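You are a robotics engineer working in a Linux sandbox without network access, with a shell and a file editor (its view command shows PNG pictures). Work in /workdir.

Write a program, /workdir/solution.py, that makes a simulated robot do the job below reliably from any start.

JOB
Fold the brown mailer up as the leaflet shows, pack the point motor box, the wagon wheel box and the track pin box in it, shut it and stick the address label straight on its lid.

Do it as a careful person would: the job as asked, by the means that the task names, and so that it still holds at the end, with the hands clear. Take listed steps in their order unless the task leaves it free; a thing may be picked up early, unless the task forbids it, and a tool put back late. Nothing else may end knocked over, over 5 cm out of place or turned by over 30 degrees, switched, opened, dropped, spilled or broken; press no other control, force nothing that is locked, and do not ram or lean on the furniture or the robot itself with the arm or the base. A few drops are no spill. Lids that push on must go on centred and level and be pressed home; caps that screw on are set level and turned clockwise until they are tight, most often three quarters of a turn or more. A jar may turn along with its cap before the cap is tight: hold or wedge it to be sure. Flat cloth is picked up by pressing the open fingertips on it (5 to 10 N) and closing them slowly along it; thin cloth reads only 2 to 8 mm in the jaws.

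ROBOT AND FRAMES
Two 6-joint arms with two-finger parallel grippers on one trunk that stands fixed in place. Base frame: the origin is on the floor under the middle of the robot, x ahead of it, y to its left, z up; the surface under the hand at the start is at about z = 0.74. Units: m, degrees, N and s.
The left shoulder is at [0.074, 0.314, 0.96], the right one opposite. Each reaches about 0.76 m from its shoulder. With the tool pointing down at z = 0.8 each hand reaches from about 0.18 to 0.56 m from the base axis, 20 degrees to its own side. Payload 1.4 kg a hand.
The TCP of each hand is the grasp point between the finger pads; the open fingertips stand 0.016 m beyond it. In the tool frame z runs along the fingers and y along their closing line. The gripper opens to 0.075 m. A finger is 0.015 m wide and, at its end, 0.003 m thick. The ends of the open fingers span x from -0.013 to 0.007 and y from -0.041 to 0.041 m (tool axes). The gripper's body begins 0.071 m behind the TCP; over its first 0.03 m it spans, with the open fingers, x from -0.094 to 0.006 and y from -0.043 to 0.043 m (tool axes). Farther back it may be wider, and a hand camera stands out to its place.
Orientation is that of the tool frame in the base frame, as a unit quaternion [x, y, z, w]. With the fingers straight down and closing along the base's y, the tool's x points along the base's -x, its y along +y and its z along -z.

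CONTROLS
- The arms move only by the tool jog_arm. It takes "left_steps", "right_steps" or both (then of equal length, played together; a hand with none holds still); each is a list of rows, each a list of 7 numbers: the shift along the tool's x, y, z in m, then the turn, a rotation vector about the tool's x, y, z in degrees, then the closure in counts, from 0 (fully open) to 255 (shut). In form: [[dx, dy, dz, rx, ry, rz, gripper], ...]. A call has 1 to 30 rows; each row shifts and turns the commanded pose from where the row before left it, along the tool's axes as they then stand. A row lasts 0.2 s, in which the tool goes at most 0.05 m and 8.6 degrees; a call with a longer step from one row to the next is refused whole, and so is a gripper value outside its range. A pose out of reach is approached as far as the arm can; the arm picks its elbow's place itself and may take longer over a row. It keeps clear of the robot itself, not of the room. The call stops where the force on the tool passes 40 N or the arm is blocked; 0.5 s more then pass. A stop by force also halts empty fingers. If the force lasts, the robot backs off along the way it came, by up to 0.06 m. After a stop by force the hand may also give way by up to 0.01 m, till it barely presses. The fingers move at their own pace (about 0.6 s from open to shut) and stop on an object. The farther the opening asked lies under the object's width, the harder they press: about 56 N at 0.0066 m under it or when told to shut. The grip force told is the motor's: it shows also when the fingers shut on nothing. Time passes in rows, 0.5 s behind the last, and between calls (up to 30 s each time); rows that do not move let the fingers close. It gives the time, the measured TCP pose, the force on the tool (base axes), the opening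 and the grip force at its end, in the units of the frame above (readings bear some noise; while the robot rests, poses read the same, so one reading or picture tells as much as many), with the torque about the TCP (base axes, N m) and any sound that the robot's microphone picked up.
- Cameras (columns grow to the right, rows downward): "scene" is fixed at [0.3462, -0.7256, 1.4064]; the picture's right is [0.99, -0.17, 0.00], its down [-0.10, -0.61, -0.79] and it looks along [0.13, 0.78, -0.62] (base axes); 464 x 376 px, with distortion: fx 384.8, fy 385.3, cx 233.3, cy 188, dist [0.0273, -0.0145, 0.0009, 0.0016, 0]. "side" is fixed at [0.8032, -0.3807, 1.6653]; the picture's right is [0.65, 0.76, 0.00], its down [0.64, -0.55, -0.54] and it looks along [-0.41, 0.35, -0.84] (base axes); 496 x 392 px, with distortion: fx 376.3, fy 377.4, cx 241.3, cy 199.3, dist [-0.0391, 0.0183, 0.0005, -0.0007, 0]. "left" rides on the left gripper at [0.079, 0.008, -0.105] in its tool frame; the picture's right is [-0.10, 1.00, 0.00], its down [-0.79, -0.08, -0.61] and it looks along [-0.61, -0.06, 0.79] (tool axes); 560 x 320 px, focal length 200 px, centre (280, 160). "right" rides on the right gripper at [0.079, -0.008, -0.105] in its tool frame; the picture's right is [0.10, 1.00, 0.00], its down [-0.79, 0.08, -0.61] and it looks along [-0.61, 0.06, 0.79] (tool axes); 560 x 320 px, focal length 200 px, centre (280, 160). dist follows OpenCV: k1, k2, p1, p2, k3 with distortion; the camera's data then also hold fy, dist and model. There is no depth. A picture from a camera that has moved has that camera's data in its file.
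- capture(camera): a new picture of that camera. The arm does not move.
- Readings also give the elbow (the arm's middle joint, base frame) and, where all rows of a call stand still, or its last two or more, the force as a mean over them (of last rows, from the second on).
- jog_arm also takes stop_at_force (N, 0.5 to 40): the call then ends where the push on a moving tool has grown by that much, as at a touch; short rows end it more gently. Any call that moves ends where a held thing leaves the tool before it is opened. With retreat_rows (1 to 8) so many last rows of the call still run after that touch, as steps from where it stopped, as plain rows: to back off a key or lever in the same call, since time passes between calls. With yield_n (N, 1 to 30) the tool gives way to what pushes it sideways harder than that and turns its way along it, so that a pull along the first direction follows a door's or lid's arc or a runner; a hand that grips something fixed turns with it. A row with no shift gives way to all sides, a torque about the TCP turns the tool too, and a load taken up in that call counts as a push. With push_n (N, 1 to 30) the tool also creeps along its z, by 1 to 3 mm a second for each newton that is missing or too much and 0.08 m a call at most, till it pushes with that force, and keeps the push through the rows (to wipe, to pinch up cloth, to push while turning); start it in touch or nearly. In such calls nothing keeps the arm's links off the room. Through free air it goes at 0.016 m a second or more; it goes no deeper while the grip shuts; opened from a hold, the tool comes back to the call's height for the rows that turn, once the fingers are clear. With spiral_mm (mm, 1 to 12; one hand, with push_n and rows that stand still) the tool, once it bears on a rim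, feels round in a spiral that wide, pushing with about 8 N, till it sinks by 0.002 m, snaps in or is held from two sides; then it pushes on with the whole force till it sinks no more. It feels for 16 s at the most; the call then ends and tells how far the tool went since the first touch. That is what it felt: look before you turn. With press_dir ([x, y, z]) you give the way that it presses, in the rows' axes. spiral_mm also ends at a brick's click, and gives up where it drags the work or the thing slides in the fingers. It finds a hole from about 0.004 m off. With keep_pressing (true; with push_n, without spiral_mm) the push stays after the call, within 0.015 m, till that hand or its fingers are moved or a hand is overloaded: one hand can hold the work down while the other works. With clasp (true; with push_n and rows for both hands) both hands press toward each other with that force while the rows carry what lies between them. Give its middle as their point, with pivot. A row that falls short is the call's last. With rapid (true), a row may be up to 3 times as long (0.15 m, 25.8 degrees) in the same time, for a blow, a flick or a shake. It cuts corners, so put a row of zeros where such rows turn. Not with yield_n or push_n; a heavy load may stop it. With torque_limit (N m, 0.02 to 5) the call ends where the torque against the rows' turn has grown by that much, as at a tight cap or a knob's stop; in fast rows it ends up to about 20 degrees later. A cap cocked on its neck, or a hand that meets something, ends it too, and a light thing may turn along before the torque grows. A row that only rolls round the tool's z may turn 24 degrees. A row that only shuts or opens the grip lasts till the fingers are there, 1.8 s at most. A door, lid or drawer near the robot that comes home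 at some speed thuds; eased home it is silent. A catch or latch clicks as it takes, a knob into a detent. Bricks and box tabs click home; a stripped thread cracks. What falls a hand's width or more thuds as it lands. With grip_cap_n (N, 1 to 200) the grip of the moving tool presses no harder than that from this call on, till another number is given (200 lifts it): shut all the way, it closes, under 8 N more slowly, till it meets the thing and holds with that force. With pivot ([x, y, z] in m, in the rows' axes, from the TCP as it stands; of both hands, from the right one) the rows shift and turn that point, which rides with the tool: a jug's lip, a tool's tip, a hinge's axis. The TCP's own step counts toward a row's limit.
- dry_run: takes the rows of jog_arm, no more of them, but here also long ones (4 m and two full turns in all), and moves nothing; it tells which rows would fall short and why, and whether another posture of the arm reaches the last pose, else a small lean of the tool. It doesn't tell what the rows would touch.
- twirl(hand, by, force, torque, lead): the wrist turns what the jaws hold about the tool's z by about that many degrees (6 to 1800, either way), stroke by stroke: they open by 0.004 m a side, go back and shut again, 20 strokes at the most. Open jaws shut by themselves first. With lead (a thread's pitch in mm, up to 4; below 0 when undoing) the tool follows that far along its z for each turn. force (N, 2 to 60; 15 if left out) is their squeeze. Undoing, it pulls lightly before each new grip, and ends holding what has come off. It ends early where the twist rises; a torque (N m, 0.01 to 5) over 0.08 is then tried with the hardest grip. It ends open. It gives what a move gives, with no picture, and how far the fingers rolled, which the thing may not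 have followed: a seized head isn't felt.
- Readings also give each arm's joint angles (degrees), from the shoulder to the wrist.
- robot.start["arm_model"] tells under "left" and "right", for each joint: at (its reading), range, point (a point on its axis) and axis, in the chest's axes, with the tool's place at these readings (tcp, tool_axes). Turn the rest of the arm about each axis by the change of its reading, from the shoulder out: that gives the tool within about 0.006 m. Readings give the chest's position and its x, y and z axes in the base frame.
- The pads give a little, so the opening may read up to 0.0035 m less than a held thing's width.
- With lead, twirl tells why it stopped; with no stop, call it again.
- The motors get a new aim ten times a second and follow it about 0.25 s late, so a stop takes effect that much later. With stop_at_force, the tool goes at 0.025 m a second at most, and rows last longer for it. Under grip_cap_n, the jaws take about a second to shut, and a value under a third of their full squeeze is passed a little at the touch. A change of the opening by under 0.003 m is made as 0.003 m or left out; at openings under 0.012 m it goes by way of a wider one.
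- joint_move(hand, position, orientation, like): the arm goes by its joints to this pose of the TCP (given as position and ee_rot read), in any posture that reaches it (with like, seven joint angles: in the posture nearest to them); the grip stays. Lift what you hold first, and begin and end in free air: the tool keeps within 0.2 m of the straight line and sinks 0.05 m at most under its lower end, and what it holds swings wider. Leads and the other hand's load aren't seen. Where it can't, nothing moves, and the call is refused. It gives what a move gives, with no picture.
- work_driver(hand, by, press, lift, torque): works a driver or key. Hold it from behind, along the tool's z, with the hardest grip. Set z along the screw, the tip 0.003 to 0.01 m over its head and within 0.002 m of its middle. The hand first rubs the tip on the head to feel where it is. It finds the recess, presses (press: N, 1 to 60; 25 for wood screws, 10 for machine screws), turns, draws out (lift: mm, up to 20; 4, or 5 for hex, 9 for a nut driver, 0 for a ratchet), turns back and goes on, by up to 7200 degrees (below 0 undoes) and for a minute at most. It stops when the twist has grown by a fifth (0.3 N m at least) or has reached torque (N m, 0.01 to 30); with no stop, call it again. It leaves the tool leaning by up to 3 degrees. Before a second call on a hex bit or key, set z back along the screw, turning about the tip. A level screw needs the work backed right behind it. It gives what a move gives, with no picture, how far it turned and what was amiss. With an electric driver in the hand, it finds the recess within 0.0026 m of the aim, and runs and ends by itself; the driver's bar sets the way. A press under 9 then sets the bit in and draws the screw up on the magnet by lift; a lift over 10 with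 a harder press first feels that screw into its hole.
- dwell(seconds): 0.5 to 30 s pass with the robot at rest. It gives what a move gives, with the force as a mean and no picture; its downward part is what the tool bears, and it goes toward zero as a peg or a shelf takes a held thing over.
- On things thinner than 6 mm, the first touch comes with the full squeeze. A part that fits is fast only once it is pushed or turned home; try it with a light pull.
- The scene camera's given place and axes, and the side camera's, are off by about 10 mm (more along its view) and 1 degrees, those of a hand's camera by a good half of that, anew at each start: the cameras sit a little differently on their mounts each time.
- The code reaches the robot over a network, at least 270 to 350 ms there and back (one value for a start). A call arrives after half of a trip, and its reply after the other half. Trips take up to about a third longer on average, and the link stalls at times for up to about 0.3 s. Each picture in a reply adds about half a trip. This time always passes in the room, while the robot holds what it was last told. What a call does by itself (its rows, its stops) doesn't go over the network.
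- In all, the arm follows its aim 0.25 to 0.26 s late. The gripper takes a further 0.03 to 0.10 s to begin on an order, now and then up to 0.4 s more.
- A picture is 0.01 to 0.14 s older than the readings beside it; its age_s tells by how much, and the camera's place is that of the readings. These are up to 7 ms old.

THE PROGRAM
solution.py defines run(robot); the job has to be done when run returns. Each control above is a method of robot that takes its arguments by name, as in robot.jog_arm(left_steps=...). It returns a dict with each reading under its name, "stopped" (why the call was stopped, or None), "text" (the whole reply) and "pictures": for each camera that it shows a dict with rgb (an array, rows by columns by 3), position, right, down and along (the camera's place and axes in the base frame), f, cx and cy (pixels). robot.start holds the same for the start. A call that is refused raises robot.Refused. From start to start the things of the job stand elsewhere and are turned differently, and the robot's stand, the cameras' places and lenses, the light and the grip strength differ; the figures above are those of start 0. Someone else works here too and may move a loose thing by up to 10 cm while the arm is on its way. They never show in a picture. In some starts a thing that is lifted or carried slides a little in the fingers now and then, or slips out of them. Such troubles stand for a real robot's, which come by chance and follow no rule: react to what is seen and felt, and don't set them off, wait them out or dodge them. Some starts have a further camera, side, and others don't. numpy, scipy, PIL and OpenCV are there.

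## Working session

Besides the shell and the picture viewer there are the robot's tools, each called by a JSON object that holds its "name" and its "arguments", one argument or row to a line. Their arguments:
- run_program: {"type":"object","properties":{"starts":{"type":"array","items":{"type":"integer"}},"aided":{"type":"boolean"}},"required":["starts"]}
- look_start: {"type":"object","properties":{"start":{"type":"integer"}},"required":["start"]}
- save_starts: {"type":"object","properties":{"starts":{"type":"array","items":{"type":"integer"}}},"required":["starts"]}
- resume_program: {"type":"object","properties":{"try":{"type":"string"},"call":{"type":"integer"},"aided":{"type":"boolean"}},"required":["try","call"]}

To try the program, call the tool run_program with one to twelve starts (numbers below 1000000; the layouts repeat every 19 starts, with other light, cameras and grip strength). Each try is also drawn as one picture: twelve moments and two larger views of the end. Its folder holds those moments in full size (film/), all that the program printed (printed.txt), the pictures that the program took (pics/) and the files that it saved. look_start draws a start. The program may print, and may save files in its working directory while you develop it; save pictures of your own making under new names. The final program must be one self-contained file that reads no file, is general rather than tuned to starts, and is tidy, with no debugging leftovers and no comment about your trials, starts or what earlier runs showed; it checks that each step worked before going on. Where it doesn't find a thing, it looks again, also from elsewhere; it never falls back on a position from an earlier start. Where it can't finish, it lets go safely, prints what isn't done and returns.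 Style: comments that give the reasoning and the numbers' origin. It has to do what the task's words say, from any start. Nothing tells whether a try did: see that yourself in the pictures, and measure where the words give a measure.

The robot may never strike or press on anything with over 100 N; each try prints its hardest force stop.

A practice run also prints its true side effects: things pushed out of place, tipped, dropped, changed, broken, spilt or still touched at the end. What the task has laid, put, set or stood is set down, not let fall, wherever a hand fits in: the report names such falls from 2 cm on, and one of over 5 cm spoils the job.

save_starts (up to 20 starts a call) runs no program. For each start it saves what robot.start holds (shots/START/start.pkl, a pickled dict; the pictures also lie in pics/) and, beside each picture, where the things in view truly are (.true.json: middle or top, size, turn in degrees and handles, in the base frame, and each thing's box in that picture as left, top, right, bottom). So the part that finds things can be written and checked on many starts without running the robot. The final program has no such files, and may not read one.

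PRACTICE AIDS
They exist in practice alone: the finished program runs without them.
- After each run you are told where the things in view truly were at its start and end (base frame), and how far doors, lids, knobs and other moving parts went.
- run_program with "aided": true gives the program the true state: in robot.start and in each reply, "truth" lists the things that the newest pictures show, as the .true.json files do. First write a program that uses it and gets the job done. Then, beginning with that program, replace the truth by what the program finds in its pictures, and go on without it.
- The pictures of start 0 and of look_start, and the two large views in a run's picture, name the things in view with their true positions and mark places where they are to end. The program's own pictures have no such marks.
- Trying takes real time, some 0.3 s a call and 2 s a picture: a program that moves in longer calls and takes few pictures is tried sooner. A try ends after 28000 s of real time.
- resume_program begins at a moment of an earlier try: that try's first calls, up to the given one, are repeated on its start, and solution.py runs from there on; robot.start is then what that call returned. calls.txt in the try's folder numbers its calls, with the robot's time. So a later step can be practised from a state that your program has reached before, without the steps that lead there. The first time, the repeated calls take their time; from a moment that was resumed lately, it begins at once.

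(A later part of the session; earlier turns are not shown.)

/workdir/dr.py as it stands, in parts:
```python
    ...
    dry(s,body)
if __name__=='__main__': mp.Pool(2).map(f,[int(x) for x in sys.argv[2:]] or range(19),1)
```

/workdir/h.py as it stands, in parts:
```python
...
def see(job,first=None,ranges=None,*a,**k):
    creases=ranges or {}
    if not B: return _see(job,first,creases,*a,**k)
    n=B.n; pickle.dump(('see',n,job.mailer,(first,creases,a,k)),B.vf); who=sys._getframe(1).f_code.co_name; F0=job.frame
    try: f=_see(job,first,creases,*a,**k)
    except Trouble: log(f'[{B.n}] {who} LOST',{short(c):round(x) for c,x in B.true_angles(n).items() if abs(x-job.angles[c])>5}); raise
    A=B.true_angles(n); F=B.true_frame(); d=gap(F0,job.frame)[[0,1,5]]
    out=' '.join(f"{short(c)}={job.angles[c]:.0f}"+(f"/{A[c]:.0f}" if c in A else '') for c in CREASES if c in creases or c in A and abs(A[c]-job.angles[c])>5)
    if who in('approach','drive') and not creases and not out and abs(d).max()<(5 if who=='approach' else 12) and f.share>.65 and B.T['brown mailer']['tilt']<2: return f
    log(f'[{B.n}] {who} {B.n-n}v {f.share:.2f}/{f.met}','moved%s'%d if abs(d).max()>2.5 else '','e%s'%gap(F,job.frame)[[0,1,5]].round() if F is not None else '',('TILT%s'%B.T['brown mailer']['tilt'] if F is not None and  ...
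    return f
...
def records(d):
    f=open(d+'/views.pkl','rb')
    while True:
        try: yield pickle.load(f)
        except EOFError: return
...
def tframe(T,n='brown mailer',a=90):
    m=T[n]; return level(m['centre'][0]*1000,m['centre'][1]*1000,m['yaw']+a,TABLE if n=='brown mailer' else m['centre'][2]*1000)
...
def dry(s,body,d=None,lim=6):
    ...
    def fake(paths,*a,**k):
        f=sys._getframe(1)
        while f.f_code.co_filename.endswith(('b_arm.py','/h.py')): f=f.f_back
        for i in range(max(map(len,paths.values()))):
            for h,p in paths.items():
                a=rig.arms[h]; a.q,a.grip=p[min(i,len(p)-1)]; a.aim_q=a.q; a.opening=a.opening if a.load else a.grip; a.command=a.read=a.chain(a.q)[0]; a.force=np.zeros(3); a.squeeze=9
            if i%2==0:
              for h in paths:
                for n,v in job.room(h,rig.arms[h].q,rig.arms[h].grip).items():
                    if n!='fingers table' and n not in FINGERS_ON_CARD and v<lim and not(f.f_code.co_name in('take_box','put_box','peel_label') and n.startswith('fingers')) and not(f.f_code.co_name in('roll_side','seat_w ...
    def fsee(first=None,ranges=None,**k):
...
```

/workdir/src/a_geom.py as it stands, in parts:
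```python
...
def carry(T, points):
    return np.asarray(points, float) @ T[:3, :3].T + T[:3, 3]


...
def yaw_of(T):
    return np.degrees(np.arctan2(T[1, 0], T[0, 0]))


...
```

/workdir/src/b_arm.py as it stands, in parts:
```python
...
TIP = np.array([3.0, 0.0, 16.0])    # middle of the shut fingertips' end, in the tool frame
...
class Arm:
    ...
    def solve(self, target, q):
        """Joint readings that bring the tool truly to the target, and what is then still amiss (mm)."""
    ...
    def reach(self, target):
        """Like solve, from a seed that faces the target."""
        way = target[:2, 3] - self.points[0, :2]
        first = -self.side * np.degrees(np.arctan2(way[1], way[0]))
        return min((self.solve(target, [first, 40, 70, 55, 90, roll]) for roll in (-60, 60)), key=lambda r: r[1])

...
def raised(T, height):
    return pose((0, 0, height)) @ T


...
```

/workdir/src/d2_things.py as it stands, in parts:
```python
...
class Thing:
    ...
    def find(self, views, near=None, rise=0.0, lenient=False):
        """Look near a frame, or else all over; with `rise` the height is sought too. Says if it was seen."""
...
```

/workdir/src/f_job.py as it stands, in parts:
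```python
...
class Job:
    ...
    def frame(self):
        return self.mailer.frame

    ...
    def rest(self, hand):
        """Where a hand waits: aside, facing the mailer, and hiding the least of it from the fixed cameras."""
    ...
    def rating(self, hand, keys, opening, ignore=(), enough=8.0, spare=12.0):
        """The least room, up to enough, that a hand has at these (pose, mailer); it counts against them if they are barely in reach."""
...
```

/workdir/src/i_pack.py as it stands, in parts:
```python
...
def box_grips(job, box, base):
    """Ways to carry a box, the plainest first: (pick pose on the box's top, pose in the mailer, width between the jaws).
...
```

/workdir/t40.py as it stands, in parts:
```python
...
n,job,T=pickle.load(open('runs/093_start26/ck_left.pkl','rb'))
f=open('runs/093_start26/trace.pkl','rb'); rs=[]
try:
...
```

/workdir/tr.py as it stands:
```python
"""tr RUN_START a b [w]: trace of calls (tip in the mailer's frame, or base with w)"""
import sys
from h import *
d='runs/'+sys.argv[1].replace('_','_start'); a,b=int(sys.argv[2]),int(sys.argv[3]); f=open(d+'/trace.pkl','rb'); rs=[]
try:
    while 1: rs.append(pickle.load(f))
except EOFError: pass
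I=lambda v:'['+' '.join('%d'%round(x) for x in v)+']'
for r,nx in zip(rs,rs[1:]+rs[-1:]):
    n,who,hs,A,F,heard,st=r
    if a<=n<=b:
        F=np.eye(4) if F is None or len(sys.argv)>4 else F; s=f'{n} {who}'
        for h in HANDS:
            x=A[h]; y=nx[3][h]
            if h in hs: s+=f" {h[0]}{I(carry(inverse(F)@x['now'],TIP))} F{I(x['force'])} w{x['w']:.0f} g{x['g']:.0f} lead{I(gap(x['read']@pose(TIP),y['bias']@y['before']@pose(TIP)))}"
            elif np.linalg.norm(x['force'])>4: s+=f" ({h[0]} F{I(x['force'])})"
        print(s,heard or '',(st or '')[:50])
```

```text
truly, at the start (base frame, m): brown mailer middle [0.25, 0.027, 0.741], turned -73.0 degrees; point motor box middle [0.386, 0.494, 0.754], turned -22.0 degrees; brown mailer inside top [0.254, 0.028, 0.743], turned -73.0 degrees; wagon wheel box middle [0.355, 0.418, 0.754], turned -22.0 degrees; track pin box middle [0.324, 0.343, 0.754], turned -22.0 degrees; address label middle [0.4, -0.355, 0.815], turned -96.0 degrees; brown mailer back wall middle [0.34, 0.054, 0.741], turned to -0.0 degrees (shut 90.0, open 0.0); brown mailer right outer wall middle [0.288, -0.097, 0.741], turned to -0.0 degrees (shut 90.0, open 0.0); brown mailer left inner wall middle [0.19, 0.227, 0.741], turned to 0.0 degrees (shut 90.0, open 0.0); brown mailer right back ear middle [0.371, -0.057, 0.741], turned to 0.0 degrees (shut 90.0, open 0.0); brown mailer front wall middle [0.162, 0.0, 0.741], turned to 0.0 degrees (shut 90.0, open 0.0); brown mailer left wall top middle [0.201, 0.19, 0.741], turned to 0.0 degrees (shut 90.0, open 0.0); brown mailer left back ear middle [0.305, 0.164, 0.741], turned to 0.0 degrees (shut 90.0, open 0.0); brown mailer right front ear middle [0.196, -0.11, 0.741], turned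 to -0.0 degrees (shut 90.0, open 0.0); brown mailer right wall top middle [0.299, -0.136, 0.741], turned to 0.0 degrees (shut 90.0, open 0.0); brown mailer left outer wall middle [0.213, 0.152, 0.741], turned to -0.0 degrees (shut 90.0, open 0.0)
truly, at the end (base frame, m): brown mailer middle [0.465, -0.007, 0.741], turned -91.0 degrees; point motor box middle [0.468, -0.011, 0.751], turned 0.0 degrees; brown mailer inside top [0.469, -0.007, 0.743], turned -91.0 degrees; wagon wheel box middle [0.356, 0.419, 0.754], turned -22.0 degrees; track pin box middle [0.324, 0.343, 0.754], turned -22.0 degrees; address label middle [0.4, -0.355, 0.815], turned -96.0 degrees; brown mailer lid middle [0.523, -0.007, 0.869], turned to -0.4 degrees (shut 90.0, open 0.0); brown mailer left wall top middle [0.466, 0.084, 0.815], turned to 82.1 degrees (shut 90.0, open 0.0); brown mailer left lid wing middle [0.524, 0.102, 0.869], turned to 0.5 degrees (shut 90.0, open 0.0); brown mailer tuck flap middle [0.524, -0.007, 0.957], turned to 0.0 degrees (shut 90.0, open 0.0); brown mailer left inner wall middle [0.466, 0.08, 0.779], turned to 97.2 degrees (shut 90.0, open 0.0); brown mailer left outer wall middle [0.466, 0.087, 0.778], turned to 89.7 degrees (shut 90.0, open 0.0); brown mailer front wall middle [0.408, -0.006, 0.778], turned to 89.3 degrees (shut 90.0, open 0.0); brown mailer back wall middle [0.521, -0.007, 0.778], turned to 89.4 degrees (shut 90.0, open 0.0); brown mailer right wall top middle [0.463, -0.097, 0.815], turned to 80.0 degrees (shut 90.0, open 0.0); brown mailer right lid wing middle [0.521, -0.117, 0.869], turned to 0.2 degrees (shut 90.0, open 0.0)
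truly, parts that move: brown mailer back wall turns from 90 (shut) to 0 (open) degrees: -0 at the start, -0 to 92.4 on the way, 89.4 at the end; brown mailer right outer wall turns from 90 (shut) to 0 (open) degrees: -0 at the start, -0.1 to 90.3 on the way, 89.7 at the end; brown mailer left inner wall turns from 90 (shut) to 0 (open) degrees: 0 at the start, -0.4 to 107.3 on the way, 97.2 at the end; brown mailer right back ear turns from 90 (shut) to 0 (open) degrees: 0 at the start, 0 to 165 on the way, 89.5 at the end; brown mailer front wall turns from 90 (shut) to 0 (open) degrees: 0 at the start, 0 to 154.8 on the way, 89.3 at the end; brown mailer left wall top turns from 90 (shut) to 0 (open) degrees: 0 at the start, -0.4 to 99.2 on the way, 82.1 at the end; brown mailer left back ear turns from 90 (shut) to 0 (open) degrees: 0 at the start, 0 to 161.8 on the way, 89.5 at the end; brown mailer right front ear turns from 90 (shut) to 0 (open) degrees: -0 at the start, -49.7 to 161.2 on the way, 89.5 at the end

start 55: the program ran to its end; ended at 1167 s after 834 calls; force stops 0; side effects: parcel goods was pushed out of place; picture: runs/094_start55/film.png
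truly, at the start (base frame, m): brown mailer middle [0.442, -0.122, 0.741], turned -106.0 degrees; point motor box middle [0.484, 0.228, 0.754], turned 111.0 degrees; brown mailer inside top [0.446, -0.123, 0.743], turned -106.0 degrees; wagon wheel box middle [0.56, 0.258, 0.754], turned 111.0 degrees; track pin box middle [0.636, 0.288, 0.754], turned 111.0 degrees; address label middle [0.525, -0.422, 0.815], turned -117.0 degrees; brown mailer right inner wall middle [0.384, -0.323, 0.741], turned to 0.0 degrees (shut 90.0, open 0.0); brown mailer right wall top middle [0.395, -0.285, 0.741], turned to 0.0 degrees (shut 90.0, open 0.0); brown mailer right outer wall middle [0.406, -0.247, 0.741], turned to -0.0 degrees (shut 90.0, open 0.0); brown mailer right front ear middle [0.322, -0.207, 0.741], turned to -0.0 degrees (shut 90.0, open 0.0); label feeder middle [0.563, -0.442, 0.777], turned -117.0 degrees; brown mailer right back ear middle [0.498, -0.258, 0.741], turned to 0.0 degrees (shut 90.0, open 0.0); order board middle [0.558, 0.258, 0.743], turned 111.0 degrees
truly, at the end (base frame, m): brown mailer middle [0.466, -0.009, 0.741], turned -91.0 degrees; point motor box middle [0.537, 0.23, 0.754], turned 114.0 degrees; brown mailer inside top [0.47, -0.009, 0.743], turned -91.0 degrees; wagon wheel box middle [0.612, 0.264, 0.754], turned 114.0 degrees; track pin box middle [0.686, 0.299, 0.754], turned 114.0 degrees; address label middle [0.525, -0.422, 0.815], turned -117.0 degrees; brown mailer left lid wing middle [0.53, 0.099, 0.869], turned to -9.5 degrees (shut 90.0, open 0.0); order board middle [0.61, 0.264, 0.743], turned 115.0 degrees; brown mailer left wall top middle [0.467, 0.081, 0.815], turned to 81.6 degrees (shut 90.0, open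 0.0); brown mailer left outer wall middle [0.467, 0.085, 0.778], turned to 89.7 degrees (shut 90.0, open 0.0); brown mailer left inner wall middle [0.467, 0.078, 0.78], turned to 97.8 degrees (shut 90.0, open 0.0); brown mailer tuck flap middle [0.526, -0.009, 0.957], turned to -0.0 degrees (shut 90.0, open 0.0); brown mailer lid middle [0.525, -0.009, 0.869], turned to -0.3 degrees (shut 90.0, open 0.0); label feeder middle [0.563, -0.442, 0.777], turned -117.0 degrees; brown mailer front wall middle [0.41, -0.008, 0.778], turned to 90.5 degrees (shut 90.0, open 0.0); brown mailer back wall middle [0.523, -0.009, 0.778], turned to 89.2 degrees (shut 90.0, open 0.0)
truly, parts that move: brown mailer right inner wall turns from 90 (shut) to 0 (open) degrees: 0 at the start, -0.9 to 110.1 on the way, 98.7 at the end; brown mailer right wall top turns from 90 (shut) to 0 (open) degrees: 0 at the start, -0.8 to 99 on the way, 80.7 at the end; brown mailer right outer wall turns from 90 (shut) to 0 (open) degrees: -0 at the start, -0.3 to 90.3 on the way, 89.7 at the end; brown mailer right front ear turns from 90 (shut) to 0 (open) degrees: -0 at the start, -73.9 to 160.9 on the way, 89.5 at the end; brown mailer right back ear turns from 90 (shut) to 0 (open) degrees: 0 at the start, 0 to 165.6 on the way, 89.5 at the end; brown mailer left inner wall turns from 90 (shut) to 0 (open) degrees: 0 at the start, -0.2 to 107.9 on the way, 97.8 at the end; brown mailer left front ear turns from 90 (shut) to 0 (open) degrees: -0 at the start, -73.9 to 160.8 on the way, 89.5 at the end; brown mailer left wall top turns from 90 (shut) to 0 (open) degrees: 0 at the start, 0 to 99.1 on the way, 81.6 at the end

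start 56: the program ran to its end; ended at 1403 s after 970 calls; force stops 1, the hardest at 40 N; side effects: none; picture: runs/094_start56/film.png
truly, at the start (base frame, m): brown mailer middle [0.308, 0.026, 0.741], turned -89.0 degrees; point motor box middle [0.353, 0.404, 0.754], turned 99.0 degrees; brown mailer inside top [0.312, 0.026, 0.743], turned -89.0 degrees; wagon wheel box middle [0.434, 0.416, 0.754], turned 99.0 degrees; track pin box middle [0.515, 0.428, 0.754], turned 99.0 degrees; address label middle [0.414, -0.32, 0.815], turned -116.0 degrees; brown mailer front wall middle [0.216, 0.024, 0.741], turned to 0.0 degrees (shut 90.0, open 0.0); brown mailer right front ear middle [0.219, -0.091, 0.741], turned to -0.0 degrees (shut 90.0, open 0.0); brown mailer right outer wall middle [0.311, -0.104, 0.741], turned to -0.0 degrees (shut 90.0, open 0.0); brown mailer back wall middle [0.401, 0.028, 0.741], turned to -0.0 degrees (shut 90.0, open 0.0); brown mailer left front ear middle [0.214, 0.139, 0.741], turned to -0.0 degrees (shut 90.0, open 0.0); brown mailer left outer wall middle [0.306, 0.156, 0.741], turned to -0.0 degrees (shut 90.0, open 0.0); brown mailer right wall top middle [0.312, -0.144, 0.741], turned to 0.0 degrees (shut 90.0, open 0.0); brown mailer right back ear middle [0.402, -0.087, 0.741], turned to 0.0 degrees (shut 90.0, open 0.0); brown mailer left back ear middle [0.397, 0.143, 0.741], turned to 0.0 degrees (shut 90.0, open 0.0); brown mailer left wall top middle [0.305, 0.196, 0.741], turned to 0.0 degrees (shut 90.0, open 0.0)
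truly, at the end (base frame, m): address label middle [0.492, -0.035, 0.814], turned -100.0 degrees; order board middle [0.432, 0.416, 0.743], turned 99.0 degrees; label feeder middle [0.453, -0.338, 0.777], turned -116.0 degrees; brown mailer left wall top middle [0.503, 0.076, 0.814], turned to 92.9 degrees (shut 90.0, open 0.0); brown mailer left outer wall middle [0.504, 0.079, 0.778], turned to 89.6 degrees (shut 90.0, open 0.0); brown mailer left inner wall middle [0.502, 0.072, 0.778], turned to 86.7 degrees (shut 90.0, open 0.0); brown mailer left lid wing middle [0.504, 0.068, 0.785], turned to 89.1 degrees (shut 90.0, open 0.0); brown mailer front wall middle [0.433, -0.004, 0.778], turned to 89.4 degrees (shut 90.0, open 0.0); brown mailer tuck flap middle [0.436, -0.005, 0.777], turned to 88.2 degrees (shut 90.0, open 0.0); brown mailer lid middle [0.489, -0.013, 0.812], turned to 91.5 degrees (shut 90.0, open 0.0)
truly, parts that move: brown mailer front wall turns from 90 (shut) to 0 (open) degrees: 0 at the start, 0 to 153.2 on the way, 89.4 at the end; brown mailer right front ear turns from 90 (shut) to 0 (open) degrees: -0 at the start, -43.6 to 160.9 on the way, 89.5 at the end; brown mailer right outer wall turns from 90 (shut) to 0 (open) degrees: -0 at the start, -0.7 to 90.3 on the way, 89.6 at the end; brown mailer back wall turns from 90 (shut) to 0 (open) degrees: -0 at the start, -0 to 92.4 on the way, 91 at the end; brown mailer left front ear turns from 90 (shut) to 0 (open) degrees: -0 at the start, -43.6 to 160.8 on the way, 89.5 at the end; brown mailer left outer wall turns from 90 (shut) to 0 (open) degrees: -0 at the start, -1 to 90.3 on the way, 89.6 at the end; brown mailer right wall top turns from 90 (shut) to 0 (open) degrees: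 0 at the start, -0.9 to 98.8 on the way, 92.9 at the end; brown mailer right back ear turns from 90 (shut) to 0 (open) degrees: 0 at the start, 0 to 162.9 on the way, 89.5 at the end
```

```bash
cd /workdir && ./ov 094 '*' 8
```

```text
== 094_start44: cal:35 ears:208 back:389 front:516 twisted:578 left:641 tray:707 motor:766 wheel:823 pin:863 wings:889 tuck:910 shut:967 stuck:1032  1804s
 LAG 708 right [ -1 -9 -14 2 0 -0.] [-0 0 -0.] [-44 2 108 73 70 -94.]
 STOP 1009 stopped in row 2 (left hand): the force on the tool passed its limit at 40 N (the readings are from after the 
 LAG 1010 left [-1 0 13 2 -2 0.] [0 0 1.] [-18 -7 109 69 74 -86.]
 label 0 [-3.2 -0.2 0 0 -0 -0.2]
== 094_start46: cal:43 ears:253 back:366 front:466 twisted:526 left:594 tray:645  1168s
 LAG 604 right [-11 1 -1 -1 -1 -1.] [0 2 1.] [-65 -1 107 73 69 -93.]
 !! packing the point motor box: the left hand cannot reach [534 501 818.]
 !! packing the point motor box: the left hand cannot reach [535 501 818.]
 !! packing the point motor box: the left hand cannot reach [535 501 817.]
 !! packing the point motor box: the left hand cannot reach [534 501 819.]
lib.Defeat: packing the point motor box
== 094_start47: cal:35 ears:247 back:422 front:530 twisted:620 left:705 tray:762 motor:866 wheel:910 pin:954 wings:995 tuck:1018  1758s
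[546] check LOST {'front': 83}
 !! moving the mailer: the mailer is not to be seen in the shape expected
 LAG 888 left [ 4 -4 10 -1 -1 1.] [-3 2 -0.] [ 41 40 79 31 111 37.]
lib.Defeat: shutting the lid
== 094_start48: cal:41 ears:191 back:298 front:401  681s
 !! moving the mailer: the left hand has shut to 0 mm, not on what it should hold
lib.Defeat: moving the mailer
== 094_start49: cal:35 ears:163 back:261 front:369 twisted:427 left:489 tray:542 motor:601 wheel:640 pin:697 wings:721 tuck:744 shut:808 stuck:940  1715s
 !! packing the track pin box: the left hand cannot reach [303 281 855.]
 LAG 648 left [-0 -4 11 -1 -2 -0.] [-2 1 -1.] [ 38 38 67 58 89 -36.]
 !! sticking the label on: the fingers have missed it
 label 0 False
 STOP 860 stopped in row 1 (right hand): the force on the tool passed its limit at 40 N (the readings are from after the
 !! sticking the label on: the move was stopped: stopped in row 1 (right hand): the force on the tool passed its limit at 40 N (th
 label 0 False
 label 0 [ 9.6 2.4 0 0 -0 1.9]
== 094_start50: cal:39 ears:169 back:275 front:378 twisted:433 left:487 tray:548 motor:601 wheel:666 pin:713 wings:738 tuck:764 shut:827 stuck:900  1689s
 label 0 [ 2.8 2.1 0 0 -0 1.7]
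== 094_start51: cal:43 ears:191 back:274 front:379 twisted:436 left:526 tray:579 motor:681 wheel:729 pin:770 wings:810 tuck:834 shut:883  1601s
 LAG 580 right [ -6 -7 -10 2 -0 -1.] [-0 -1 -0.] [-22 -4 112 68 70 -84.]
 !! sticking the label on: the right hand feels nothing to bear on
 label 0 False
 !! sticking the label on: the move was stopped: stopped in row 3 (right hand): the held thing left the tool; the commanded pose i
 label 0 False
 !! sticking the label on: the fingers have missed it
 label 0 False
 !! sticking the label on: the fingers have missed it
== 094_start52: cal:35 ears:191 back:270 front:374 twisted:433 left:489 tray:539 motor:595 wheel:634 pin:673 wings:699 tuck:721 shut:774 stuck:836  1567s
 label 0 [-0.4 -1.3 0 0 -0 -0.4]
== 094_start53: cal:35 ears:197 back:286 front:390 twisted:448 left:508 tray:556  1035s
 !! packing the point motor box: the left hand cannot reach [269 322 821.]
 !! packing the point motor box: the left hand cannot reach [218 354 821.]
 !! packing the point motor box: the left hand cannot reach [218 352 822.]
 !! packing the point motor box: the left hand cannot reach [218 353 822.]
lib.Defeat: packing the point motor box
== 094_start54: cal:35 ears:213 back:370 front:506 twisted:599 left:652 tray:708 motor:772  1418s
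[522] check LOST {'front': 84}
 !! moving the mailer: the mailer is not to be seen in the shape expected
 !! packing the wagon wheel box: the left hand cannot reach [370 411 821.]
 !! packing the wagon wheel box: the left hand cannot reach [370 413 822.]
 !! packing the wagon wheel box: the left hand cannot reach [370 411 821.]
lib.Defeat: packing the wagon wheel box
== 094_start55: cal:43 ears:225 back:367 front:499 twisted:591 left:672 tray:724  1310s
 !! packing the point motor box: the left hand cannot reach [567 272 820.]
 !! packing the point motor box: the left hand cannot reach [496 304 828.]
 !! packing the point motor box: the left hand cannot reach [478 288 820.]
 !! packing the point motor box: the left hand cannot reach [475 285 820.]
lib.Defeat: packing the point motor box
== 094_start56: cal:35 ears:146 back:259 front:412 twisted:470 left:553 tray:606 motor:662 wheel:704 pin:746 wings:769 tuck:791 shut:854 stuck:970  1844s
 LAG 607 right [-3 -8 -8 1 -0 -0.] [ 0 -0 -1.] [-64 4 105 74 72 -92.]
 !! sticking the label on: it does not stay where it was seen
 label 0 False
 STOP 892 stopped in row 1 (right hand): the force on the tool passed its limit at 40 N (the readings are from after the
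 !! sticking the label on: the move was stopped: stopped in row 1 (right hand): the force on the tool passed its limit at 40 N (th
 label 0 False
 label 0 [ 7.1 -2.2 0 0 -0 -0.4]
```

```bash
cd /workdir && for s in 46 53 54 55; do echo == $s; awk '/^CHECK tray/{p=1} p' runs/094_start$s/log.txt | grep -Ev '^ *[~^]|^  File|^    [a-z_.]+(\(| =|$)|^    (raise|return|yield|for|if|try)|^Traceback' | sed 's/\. / /g; s/\.\]/]/g; s/  */ /g; s/\[ /[/g' | cut -c1-130 | grep -E 'grip|!!|slid' | head -8; done; cat src/d2_things.py
```

```text
== 46
 grip 6 point motor box -180.0 -0.8 50
 !! packing the point motor box: the left hand cannot reach [534 501 818]
 grip 6 point motor box -180.0 -0.8 50
 !! packing the point motor box: the left hand cannot reach [535 501 818]
 grip 6 point motor box -180.0 -0.8 50
 !! packing the point motor box: the left hand cannot reach [535 501 817]
 grip 6 point motor box -180.0 -0.8 50
 !! packing the point motor box: the left hand cannot reach [534 501 819]
== 53
 grip 6 point motor box -166.0 -0.8 50
 !! packing the point motor box: the left hand cannot reach [269 322 821]
 grip 6 point motor box 0.0 -0.8 50
 !! packing the point motor box: the left hand cannot reach [218 354 821]
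 grip 6 point motor box 0.0 -0.8 50
 !! packing the point motor box: the left hand cannot reach [218 352 822]
 grip 6 point motor box 0.0 -0.8 50
 !! packing the point motor box: the left hand cannot reach [218 353 822]
== 54
 grip 6 point motor box 0.0 -0.8 50
 slid 0 [-5.6 3.4 2.2 7.5] 0.7
 grip 6 wagon wheel box -180.0 -0.8 45
 !! packing the wagon wheel box: the left hand cannot reach [370 411 821]
 grip 6 wagon wheel box -180.0 -0.8 45
 !! packing the wagon wheel box: the left hand cannot reach [370 413 822]
 grip 6 wagon wheel box -180.0 -0.8 45
 !! packing the wagon wheel box: the left hand cannot reach [370 411 821]
== 55
 grip 6 point motor box -180.0 -0.8 50
 grip 2 point motor box -206.0 -0.7 50
 !! packing the point motor box: the left hand cannot reach [567 272 820]
 grip 0 point motor box -206.0 -0.7 50
 !! packing the point motor box: the left hand cannot reach [496 304 828]
 grip 0 point motor box -206.0 -0.7 50
 !! packing the point motor box: the left hand cannot reach [478 288 820]
 grip 0 point motor box -206.0 -0.7 50


# ---------------------------------------------------------------- seeing the other things

def marks(points, facing, weight):
    """Rows of a template: a point, the side that it is seen from, and whether the thing's look is expected there."""
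    points = np.reshape(points, (-1, 3))
    return np.c_[points, np.broadcast_to(facing, points.shape), np.broadcast_to(weight, len(points))]


def slab_marks(length, width, height, depths, middle=0.0):
    """Template of a block whose top is at z = 0: points just inside and outside its outline, at several depths."""
    rows = []
    for out, half, span in (((1, 0, 0), length, width), ((-1, 0, 0), length, width),
                            ((0, 1, 0), width, length), ((0, -1, 0), width, length)):
        out = np.array(out, float)
        edge = out * half / 2 + np.outer(np.linspace(-0.42, 0.42, 7), np.cross(UP, out) * span) + (middle, 0, 0)
        for d in depths:
            # The outline runs along the foot of a side that faces the camera, and along the top of the others.
            rows += [marks(edge - d * out, UP, 1), marks(edge + d * out, -out, -1),
                     marks(edge + d * out - height * UP, out, -1), marks(edge - (height - min(d, height / 2)) * UP, out, 1)]
    return np.vstack(rows)


def masked(view, mailer, panels):
    """The view with these panels of the mailer counted as hidden."""
    view = copy(view)
    view.hidden = view.hidden.copy()
    for name in panels:
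        cover(view, carry(mailer.panel(name), SLABS[name].pieces[0]))
    return view


def ramp(x, width):
    return np.clip(x / width, -1, 1).astype(np.float32)


def brown(view):
    """Card is 0.46 redder than blue by the table's measure, the board 0.3; the dark and the boxes are left out."""
    return ramp(np.minimum.reduce([view.red - view.blue - 0.2, 0.6 - view.red, view.light + 1.6]), 0.12)


def white(view):
    """The label is the brightest thing near it; the table has over 0.7 of its light, its feeder under 0.45."""
    brightest = cv2.dilate(view.light, np.ones((161 if view.hand else 61,) * 2, np.uint8))
    return ramp(np.exp(view.light - brightest) - 0.56, 0.14)


class Thing:
    """A thing that is found by its look; its frame lies in the middle of its top unless said otherwise."""

    def __init__(self, name, likeness, template, solid, top, region, yaws, size=None, rough=None):
        """The template's marks hug the edges; the rough one's, if there is one, lie well inside the faces."""
        self.name, self.likeness, self.template, self.solid, self.size = name, likeness, template, Solid(solid), size
        self.top, self.region, self.yaws, self.frame = top, region, yaws, None
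        self.rough, self.least = (template, 0.4) if rough is None else (rough, 0.58)    # the share that must agree

    def agreement(self, views, images, places, template):
        """For places (x, y, yaw, z): how much more speaks for each than for a chance likeness, and how much was in sight."""
        c, s = cosd(places[:, 2:3]), sind(places[:, 2:3])
        X, facing = (np.stack([c * x - s * y, s * x + c * y, z + 0 * c], -1) for x, y, z in (template.T[:3], template.T[3:6]))
        X += places[:, None, [0, 1, 3]]
        score, support = np.zeros((2, len(places)))
        for view, image in zip(views, images):
            uv = view.pixels(X)
            seen = view.shows(uv) & (view.depth(X) > 25) & (((view.pose[:3, 3] - X) * facing).sum(-1) > 0)
            seen = seen * np.minimum(view.f[0] / np.maximum(view.depth(X), 25), 1.2) ** 2     # a near view tells more
            score += (seen * view.sample(uv, image)) @ template[:, 6]
            support += seen @ abs(template[:, 6])
        return score - 0.6 * self.least * support, support

    def climb(self, views, images, template, place, steps, rounds):
        """Step to the best neighbouring place, with steps that halve whenever none is better."""
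        moves = np.unique(np.stack(np.meshgrid(*[(-1, 0, 1)] * 4), -1).reshape(-1, 4) * steps, axis=0)
        for _ in range(4 * rounds):
            score, support = self.agreement(views, images, place + moves, template)
            best = score.argmax()
            place = place + moves[best]
            if not moves[best].any():
                moves, rounds = moves / 2, rounds - 1
                if not rounds:
                    break
        return score[best], place

    def places(self, views):
        """The likeliest frames in the thing's whole region."""
        images = [self.likeness(v) for v in views]
        x0, x1, y0, y1 = self.region
        spots = block(range(x0, x1, 10), range(y0, y1, 10), [0]) @ np.eye(3, 4) + (0, 0, 0, self.top)
        if self.size:       # where nothing of the right look is near, there is no need to try
            ring = marks(block((-14, 0, 14), (-14, 0, 14), [0]), UP, 1)
            score, support = self.agreement(views, images, spots, ring)
            spots = spots[score > -0.85 * support]
        places = (spots[::1 if self.size else 3, None] + np.outer(self.yaws, (0, 0, 1, 0))).reshape(-1, 4)
        few = self.rough[::1 + len(self.rough) // 70]
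        score = np.concatenate([[]] + [self.agreement(views, images, places[i:i + 3000], few)[0] for i in range(0, len(places), 3000)])
        seeds = []
        for place in places[np.argsort(-score)[:400]]:
            if len(seeds) < 8 and all(np.linalg.norm(place - seed) > 22 for seed in seeds):
                seeds.append(place)
        return [level(*seed) for seed in seeds]

    def find(self, views, near=None, rise=0.0, lenient=False):
        """Look near a frame, or else all over; with `rise` the height is sought too. Says if it was seen."""
        images = [self.likeness(v) for v in views]

        def best(frames):
            tries = [self.climb(views, images, self.rough, np.r_[T[:2, 3], yaw_of(T), T[2, 3]], (6, 6, 6, 0), 2) for T in frames]
            return max(tries, key=lambda t: t[0])[1]

        frames = self.places(views) if near is None else [near]
        if not frames:
            return False
        place = best(frames)
        if max(self.yaws) > 180:    # a box's coloured side is easily taken for the stripe on its top
            place = best(level(*place) @ level(0, y, yaw, 0) for y in (0, -14, 14, -28, 28) for yaw in (0, 180))
        place = self.climb(views, images, self.template, place, (3, 3, 3, rise), 5)[1]
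        (score,), (support,) = self.agreement(views, images, place[None], self.rough)
        self.quality = (score + 0.6 * self.least * support) / max(support, 0.05 * abs(self.rough[:, 6]).sum())
        seen = self.quality > self.least - 0.1 * lenient
        if seen:
            self.frame = level(*place)
        return seen


def box(name, size, likeness):
    """A box has one colour, but for a white band along the right half of its top."""
    length, width, height = size
    template = slab_marks(*size, (1, 3, 7))
    template[(template[:, 5] > 0) & (template[:, 1] < 0.1 * width), 6] = 0
    band = block(np.linspace(-0.4, 0.4, 7) * length, (-0.3 * width, -0.05 * width), [0])
    template = np.r_[template[template[:, 6] != 0], marks(band, UP, -1), marks(band * (1, -1, 1) + (0, 0.1 * width, 0), UP, 1)]
    return Thing(name, likeness, template, [block((-length / 2, length / 2), (-width / 2, width / 2), (-height, 0))],
                 TABLE + BOARD + height, (150, 830, -330, 660), range(0, 360, 20), size)


BOARD = 6.0         # thickness of the board that the boxes lie on
FEEDER = 75.0       # height of the label's feeder


def other_things():
    """The boxes, largest first, the label on its feeder, the board and the leaflet; measures are from pictures."""
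    boxes = [box("point motor box", (85, 50, 17), lambda v: ramp(np.minimum(-0.1 - v.red, 0.3 - abs(v.blue)), 0.08)),
             box("wagon wheel box", (75, 45, 16), lambda v: ramp(np.minimum(-0.3 - v.blue - v.red, 0.55 - v.red), 0.2)),
             box("track pin box", (60, 40, 16), lambda v: ramp(v.red + 0.3 * v.blue - 0.4, 0.25))]
    # The white label's last 24 mm stand out over the near edge of the dark feeder.
    label, feeder = slab_marks(80, 60, 0, (0.7, 2, 6)), slab_marks(118, 120, FEEDER, (8,), 43) * (1, 1, 1, 1, 1, 1, -0.7)
    label = np.r_[label[(label[:, 0] > -8) & ((label[:, 6] < 0) | (label[:, 5] > 0))], feeder[(feeder[:, 0] > 0) | (feeder[:, 2] < -9)],
                  marks(block((55, 75), (-40, -20, 0, 20, 40), [0]), UP, -3)]
    faces = np.r_[marks(block((-2, 14, 30), (-20, 0, 20), [0]), UP, 3), marks(block((0, 25), (-45, 45), [0]), UP, -3),
                  marks(block((55, 85), (-45, 0, 45), [0]), UP, -2), marks(block((-28,), (-20, 0, 20), [0]), UP, 1),
                  slab_marks(118, 120, FEEDER, (14,), 43).reshape(16, 7, 7)[np.arange(16) % 4 > 0, 1::2].reshape(-1, 7) * (1, 1, 1, 1, 1, 1, -1)]
    label = Thing("label", white, label,
                  [block((-16, 102), (-60, 60), (-FEEDER, 0)), block((-41, 0), (-31, 31), (-2, 1))],
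                  TABLE + FEEDER, (230, 680, -620, -120), range(-50, 51, 10), (80, 60, 0), faces)
    board = Thing("board", lambda v: ramp(np.maximum(v.red - v.blue - 0.15, -0.15 - v.red), 0.1), slab_marks(110, 240, BOARD, (3, 10)),
                  [block((-55, 55), (-120, 120), (-BOARD, 0))], TABLE + BOARD, (200, 780, 130, 600), range(0, 180, 10), (110, 240, BOARD))
    # The leaflet's frame is the middle of its foot; it leans at 60 degrees and has ten dark pictures in three rows.
    slope = turn((0, -60, 0))
    pictures = np.r_[block((140, 225), (-153, -52, 52, 153), [0]), block([55], (-85, 102), [0]), block([55], (-145, 80), [0])]
    paper = np.r_[block((188, 115), (-195, -98, 4, 104, 200), [0]), block((20, 55), (-190, -20, 25, 185), [0])]
    sheet = np.r_[marks(pictures @ slope.T, slope[:, 2], -1.5), marks(paper @ slope.T, slope[:, 2], 1)]
    leaflet = Thing("leaflet", lambda v: ramp(v.light - cv2.blur(v.light, (41, 41)), 0.15), sheet,
                    [np.r_[block((0, 165), (-212, 212), [0]), block([155], (-212, 212), [268])]], TABLE, (540, 950, -250, 250), range(-30, 31, 6))
    return boxes, label, board, leaflet


def mailer_thing(mailer):
    """The mailer in its present shape as a thing to look for: it is brown all over."""
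    flat = block(range(-120, 310, 16), range(-232, 240, 16), [CARD])
    points = np.vstack([carry(T, flat[covers(name, flat[:, :2])]) for name, T in unfold(mailer.angles).items()])
    return Thing("mailer", brown, marks(points, UP, 1), SLABS["floor"].pieces, TABLE, (180, 600, -250, 250), range(-45, 46, 5), (1, 1, 1))
```

```bash
cd /workdir && cat > t41.py <<'E'
from h import *
for s in (46,53,54,55):
    n,job,T=pickle.load(open(f'runs/094_start{s}/ck_last.pkl','rb'))
    box=job.boxes[0]; arm=job.arms['left']; base=CARD if len(job.boxes)==3 else CARD+17
    print(s,box.name,box.frame[:3,3].round(),round(yaw_of(box.frame)),'true',tframe(T,box.name,90)[:3,3].round(),round(yaw_of(tframe(T,box.name,90))), 'trim',gap(np.eye(4),arm.trim))
    k=0
    for room,key,*rest in box_grips(job,box,base):
        keys=[(raised(box.frame@key,up),job.mailer) for up in (0,55)]
        r=job.rating('left',keys,rest[-1],("fingers board","fingers "+box.name),6)
        if min(r,room)>=0 :
            q0,m0=arm.reach(keys[0][0]); q1,m1=arm.reach(keys[1][0]); q2,m2=arm.solve(keys[1][0],q0)
            print('  ',round(room),round(r),round(yaw_of(key)),q0.round(),round(m0),q1.round(),round(m1),q2.round(),round(m2)); k+=1
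            if k>2: break
E
python3 t41.py
```

```text
46 point motor box [546. 542. 763.] 159 true [530. 508. 754.] 69 trim [12.8 -2.8 -5.  -0.2 -0.7 -0. ]
   6 6 0 [-31.  58.  70.  30.  66. -47.] 0 [-31.  53.  66.  38.  66. -47.] 0 [-31.  53.  66.  38.  66. -47.] 0
   6 6 0 [-32.  56.  75.  22.  62. -46.] 0 [-32.  51.  72.  30.  62. -46.] 0 [-32.  51.  72.  30.  62. -46.] 0
   6 6 0 [-31.  59.  65.  37.  71. -48.] 0 [-30.  55.  60.  46.  71. -48.] 0 [-30.  55.  60.  46.  71. -48.] 0
53 point motor box [248. 364. 763.] 95 true [244. 361. 754.] -173 trim [0. 0. 0. 0. 0. 0.]
   6 5 180 [ -1.  14. 149.  25. 123.  96.] 0 [ -1.   1. 145.  42. 123.  96.] 0 [ -1.   1. 145.  42. 123.  96.] 0
   6 6 180 [  2.  17. 148.  26. 129.  99.] 0 [  2.   4. 145.  42. 129.  99.] 0 [  2.   4. 145.  42. 129.  99.] 0
   6 6 180 [ -3.  12. 150.  24. 117.  92.] 0 [ -3.  -1. 145.  41. 117.  92.] 0 [ -3.  -1. 145.  41. 117.  92.] 0
54 wagon wheel box [395.  75. 762.] 7 true [356. 419. 754.] 68 trim [ 5.4 -3.  -0.9 -0.2 -0.3 -0. ]
   6 2 180 [ 43.  31. 121.   3. 117.  46.] 0 [ 43.  22. 118.  15. 117.  46.] 0 [ 43.  22. 118.  15. 117.  46.] 0
   6 2 180 [ 46.  31. 129. -13. 127.  45.] 0 [ 46.  21. 127.  -1. 127.  45.] 0 [ 46.  21. 127.  -1. 127.  45.] 0
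   6 6 166 [ 41.  29. 126.  -5. 110.  31.] 0 [ 41.  20. 123.   7. 110.  30.] 0 [ 41.  20. 123.   7. 110.  30.] 0
55 point motor box [538. 227. 763.] 115 true [537. 230. 754.] -156 trim [0. 0. 0. 0. 0. 0.]
   5 3 -26 [ -1.  60.  69.  51.  42. -93.] 0 [ -1.  54.  66.  60.  42. -93.] 0 [ -1.  54.  66.  60.  42. -93.] 0
```

```bash
cd /workdir && cat > t42.py <<'E'
from h import *
import multiprocessing as mp
def f(s):
    d=f'runs/094_start{s}'; out=[]
    try: n0,job,T0=pickle.load(open(d+'/ck_tray.pkl','rb'))
    except FileNotFoundError: return ''
    tr=[]; g=open(d+'/trace.pkl','rb')
    try:
        while 1: tr.append(pickle.load(g))
    except EOFError: pass
    who=lambda n:[t for t in tr if t[0]<n][-1][1]
    for b in job.boxes:
        F=tframe(T0,b.name,0); out.append(f"{b.name.split()[1]} cal{gap(F,b.frame)[[0,1,5]].round()}")
    seen=set()
    for r in records(d):
        if r[0]=='view' and r[1]>n0 and r[2].hand=='left' and 'take_box' in who(r[1])+' '.join(t[1] for t in tr if r[1]-3<t[0]<r[1]) or r[0]=='view' and r[1]>n0 and r[2].hand=='left' and 'approach' in who(r[1]):
            v,T=r[2],r[3]
            tip=carry([t for t in tr if t[0]<r[1]][-1][3]['left']['now'],TIP)
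            for b in job.boxes:
                if b.name not in T: continue
                F=tframe(T,b.name,0); F[2,3]=b.top
                if np.linalg.norm(F[:2,3]-tip[:2])<40 and tip[2]<830 and abs(T[b.name]['centre'][2]-.754)<.002 and b.name not in seen:
                    ok=b.find([v],F,2); out.append(f"| {r[1]} {b.name.split()[1]} {ok:d} q{b.quality:.2f} {gap(F,b.frame)[[0,1,2,5]].round()}"); seen.add(b.name)
    return f"{s} "+' '.join(out).replace('. ',' ').replace('.]',']').replace('  ',' ').replace('  ',' ').replace('[ ','[')
if __name__=='__main__': print('\n'.join(mp.Pool(2).map(f,[44,46,47,49,50,51,52,53,54,55,56])))
E
OPENBLAS_NUM_THREADS=1 python3 t42.py
```

```text
44 motor cal[2 -7 -1] wheel cal[0 -9 3] pin cal[-2 -7 3] | 728 motor 1 q0.86 [-1 -4 -4 1] | 774 wheel 1 q0.88 [-2 1 -1 0] | 827 pin 1 q0.90 [-2 -2 -2 -0]
46 motor cal[2 2 3] wheel cal[-6 -21 -177] pin cal[-13 -40 3] | 665 motor 1 q0.80 [2 -6 -3 -0]
47 motor cal[-0 1 -0] wheel cal[1 1 1] pin cal[1 -1 3] | 782 motor 1 q0.94 [-1 -3 -2 0] | 871 wheel 1 q0.87 [-1 0 1 1] | 914 pin 1 q0.90 [-1 -3 1 0]
49 motor cal[1 -1 -1] wheel cal[1 2 -1] pin cal[1 0 -2] | 560 motor 1 q0.95 [-2 -3 -2 -1] | 605 wheel 1 q0.92 [-1 -0 -1 -1] | 660 pin 1 q0.87 [-2 -1 -0 1]
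50 motor cal[-0 2 5] wheel cal[-1 -3 1] pin cal[-0 -2 -1] | 567 motor 1 q0.94 [-4 -0 -2 -0] | 605 wheel 1 q0.81 [0 -4 -2 -1] | 670 pin 1 q0.94 [-3 0 -1 -0]
51 motor cal[-1 4 0] wheel cal[-3 0 -1] pin cal[-2 1 1] | 604 motor 1 q0.96 [-4 2 -1 -0] | 685 wheel 1 q0.92 [-3 0 1 0] | 737 pin 1 q0.93 [-1 0 2 0]
52 motor cal[2 4 1] wheel cal[2 5 1] pin cal[2 3 1] | 555 motor 1 q0.95 [2 3 -0 -0] | 599 wheel 1 q0.89 [-2 1 2 -1] | 638 pin 1 q0.91 [0 3 1 0]
53 motor cal[3 4 -0] wheel cal[2 1 0] pin cal[3 0 -0] | 597 motor 1 q0.87 [3 1 1 -1]
54 motor cal[0 6 -4] wheel cal[2 1 -1] pin cal[1 1 -2] | 727 motor 1 q0.91 [5 -2 -2 -1] | 776 wheel 1 q0.83 [2 -3 0 -1]
55 motor cal[-54 -1 -3] wheel cal[-54 -6 -4] pin cal[-52 -10 4] | 744 motor 1 q0.58 [-5 -4 -3 0]
56 motor cal[0 3 -2] wheel cal[-1 -1 0] pin cal[-0 1 -1] | 626 motor 1 q0.93 [-1 2 -1 -0] | 666 wheel 1 q0.90 [-2 -2 1 -0] | 708 pin 1 q0.90 [-2 -0 -1 -1]
```

```bash
cd /workdir && cat > t43.py <<'E'
from h import *
def f(s,ck,last):
    d=f'runs/094_start{s}'
    n0,job,T0=pickle.load(open(d+f'/ck_{ck}.pkl','rb')); b=job.boxes[0]
    vs=[(r[1],r[2],r[3]) for r in records(d) if r[0]=='view' and n0<r[1]<=last]
    print(s,[(n,v.name[0:2]) for n,v,T in vs]); return b,vs,T0
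import sys
for s,ck,last in ((46,'tray',670),(53,'tray',585),(54,'motor',780),(55,'tray',750)):
    b,vs,T0=f(s,ck,last); F=tframe(T0,b.name,0); F[2,3]=b.top
    for i,(n,v,T) in enumerate(vs):
        if v.name=='scene':
            views=[x[1] for x in vs[i:i+2] if not x[1].hand]; ok=b.find(views,b.frame); print('  fixed',n,len(views),ok,round(b.quality,2),gap(F,b.frame)[[0,1,2,5]].round())
        if v.name=='left':
            G=b.frame; ok=b.find([v],b.frame,2); print('  hand',n,ok,round(b.quality,2),gap(F,b.frame)[[0,1,2,5]].round()); 
            if b.quality<.55: b.frame=G
E
OPENBLAS_NUM_THREADS=1 python3 t43.py; python3 tr.py 094_46 660 670 w | cut -c1-110
```

```text
46 [(648, 'le'), (661, 'sc'), (662, 'sc'), (663, 'si'), (665, 'le'), (670, 'le')]
  hand 648 True 0.6 [ 16.  10.  -6. 179.]
  fixed 661 2 True 0.49 [ 20.  34.  -6. 180.]
  fixed 662 2 True 0.49 [  19.   34.   -6. -180.]
  hand 665 True 0.8 [ 2. -6. -3. -0.]
  hand 670 False 0.0 [ 2. -6. -3. -0.]
53 [(559, 'le'), (571, 'sc'), (572, 'sc'), (573, 'si'), (575, 'le'), (576, 'sc'), (577, 'si'), (582, 'le')]
  hand 559 False 0.0 [ 3.  4.  0. -0.]
  fixed 571 2 False 0.28 [ 3.  4.  0. -0.]
  fixed 572 2 False 0.4 [ 3.  4.  0. -0.]
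  hand 575 True 0.92 [ -34.   -3.   -2. -171.]
  fixed 576 2 False 0.2 [ -34.   -3.   -2. -171.]
  hand 582 False 0.0 [ -34.   -3.   -2. -171.]
54 [(773, 'sc'), (774, 'si'), (776, 'le')]
  fixed 773 2 True 0.53 [ 16.  29.   0. 171.]
  hand 776 True 0.83 [ 2. -3.  0. -1.]
55 [(727, 'le'), (740, 'sc'), (741, 'sc'), (742, 'si'), (744, 'le'), (746, 'le')]
  hand 727 True 0.77 [-0.  2. -4.  1.]
  fixed 740 2 True 0.6 [ 48.  37.  -4. -26.]
  fixed 741 2 True 0.43 [ 47.  33.  -4. -29.]
  hand 744 True 1.0 [  72.   32.   -9. -130.]
  hand 746 True 0.81 [ 39.  71.  -3. -96.]
660 leave_wall:111 move_tray:118 l[455 78 839] F[0 0 0] w20 g0 lead[1 0 2 0 0 0]  
664 travel:129 approach:164 l[550 542 807] F[-3 -2 0] w72 g0 lead[0 -1 0 0 0 0]  
666 let_go:247 insist:268 l[551 544 807] F[1 1 0] w75 g0 lead[-1 -1 0 0 0 0]  
667 let_go:254 insist:268 l[539 549 848] F[-1 0 -1] w75 g0 lead[0 -1 2 0 0 0]  
668 travel:129 park:158 l[272 472 950] F[1 1 0] w75 g0 lead[-2 -2 0 0 0 0]  
669 travel:129 approach:164 l[447 33 889] F[-2 2 0] w75 g0 lead[1 0 1 0 0 0]  
```

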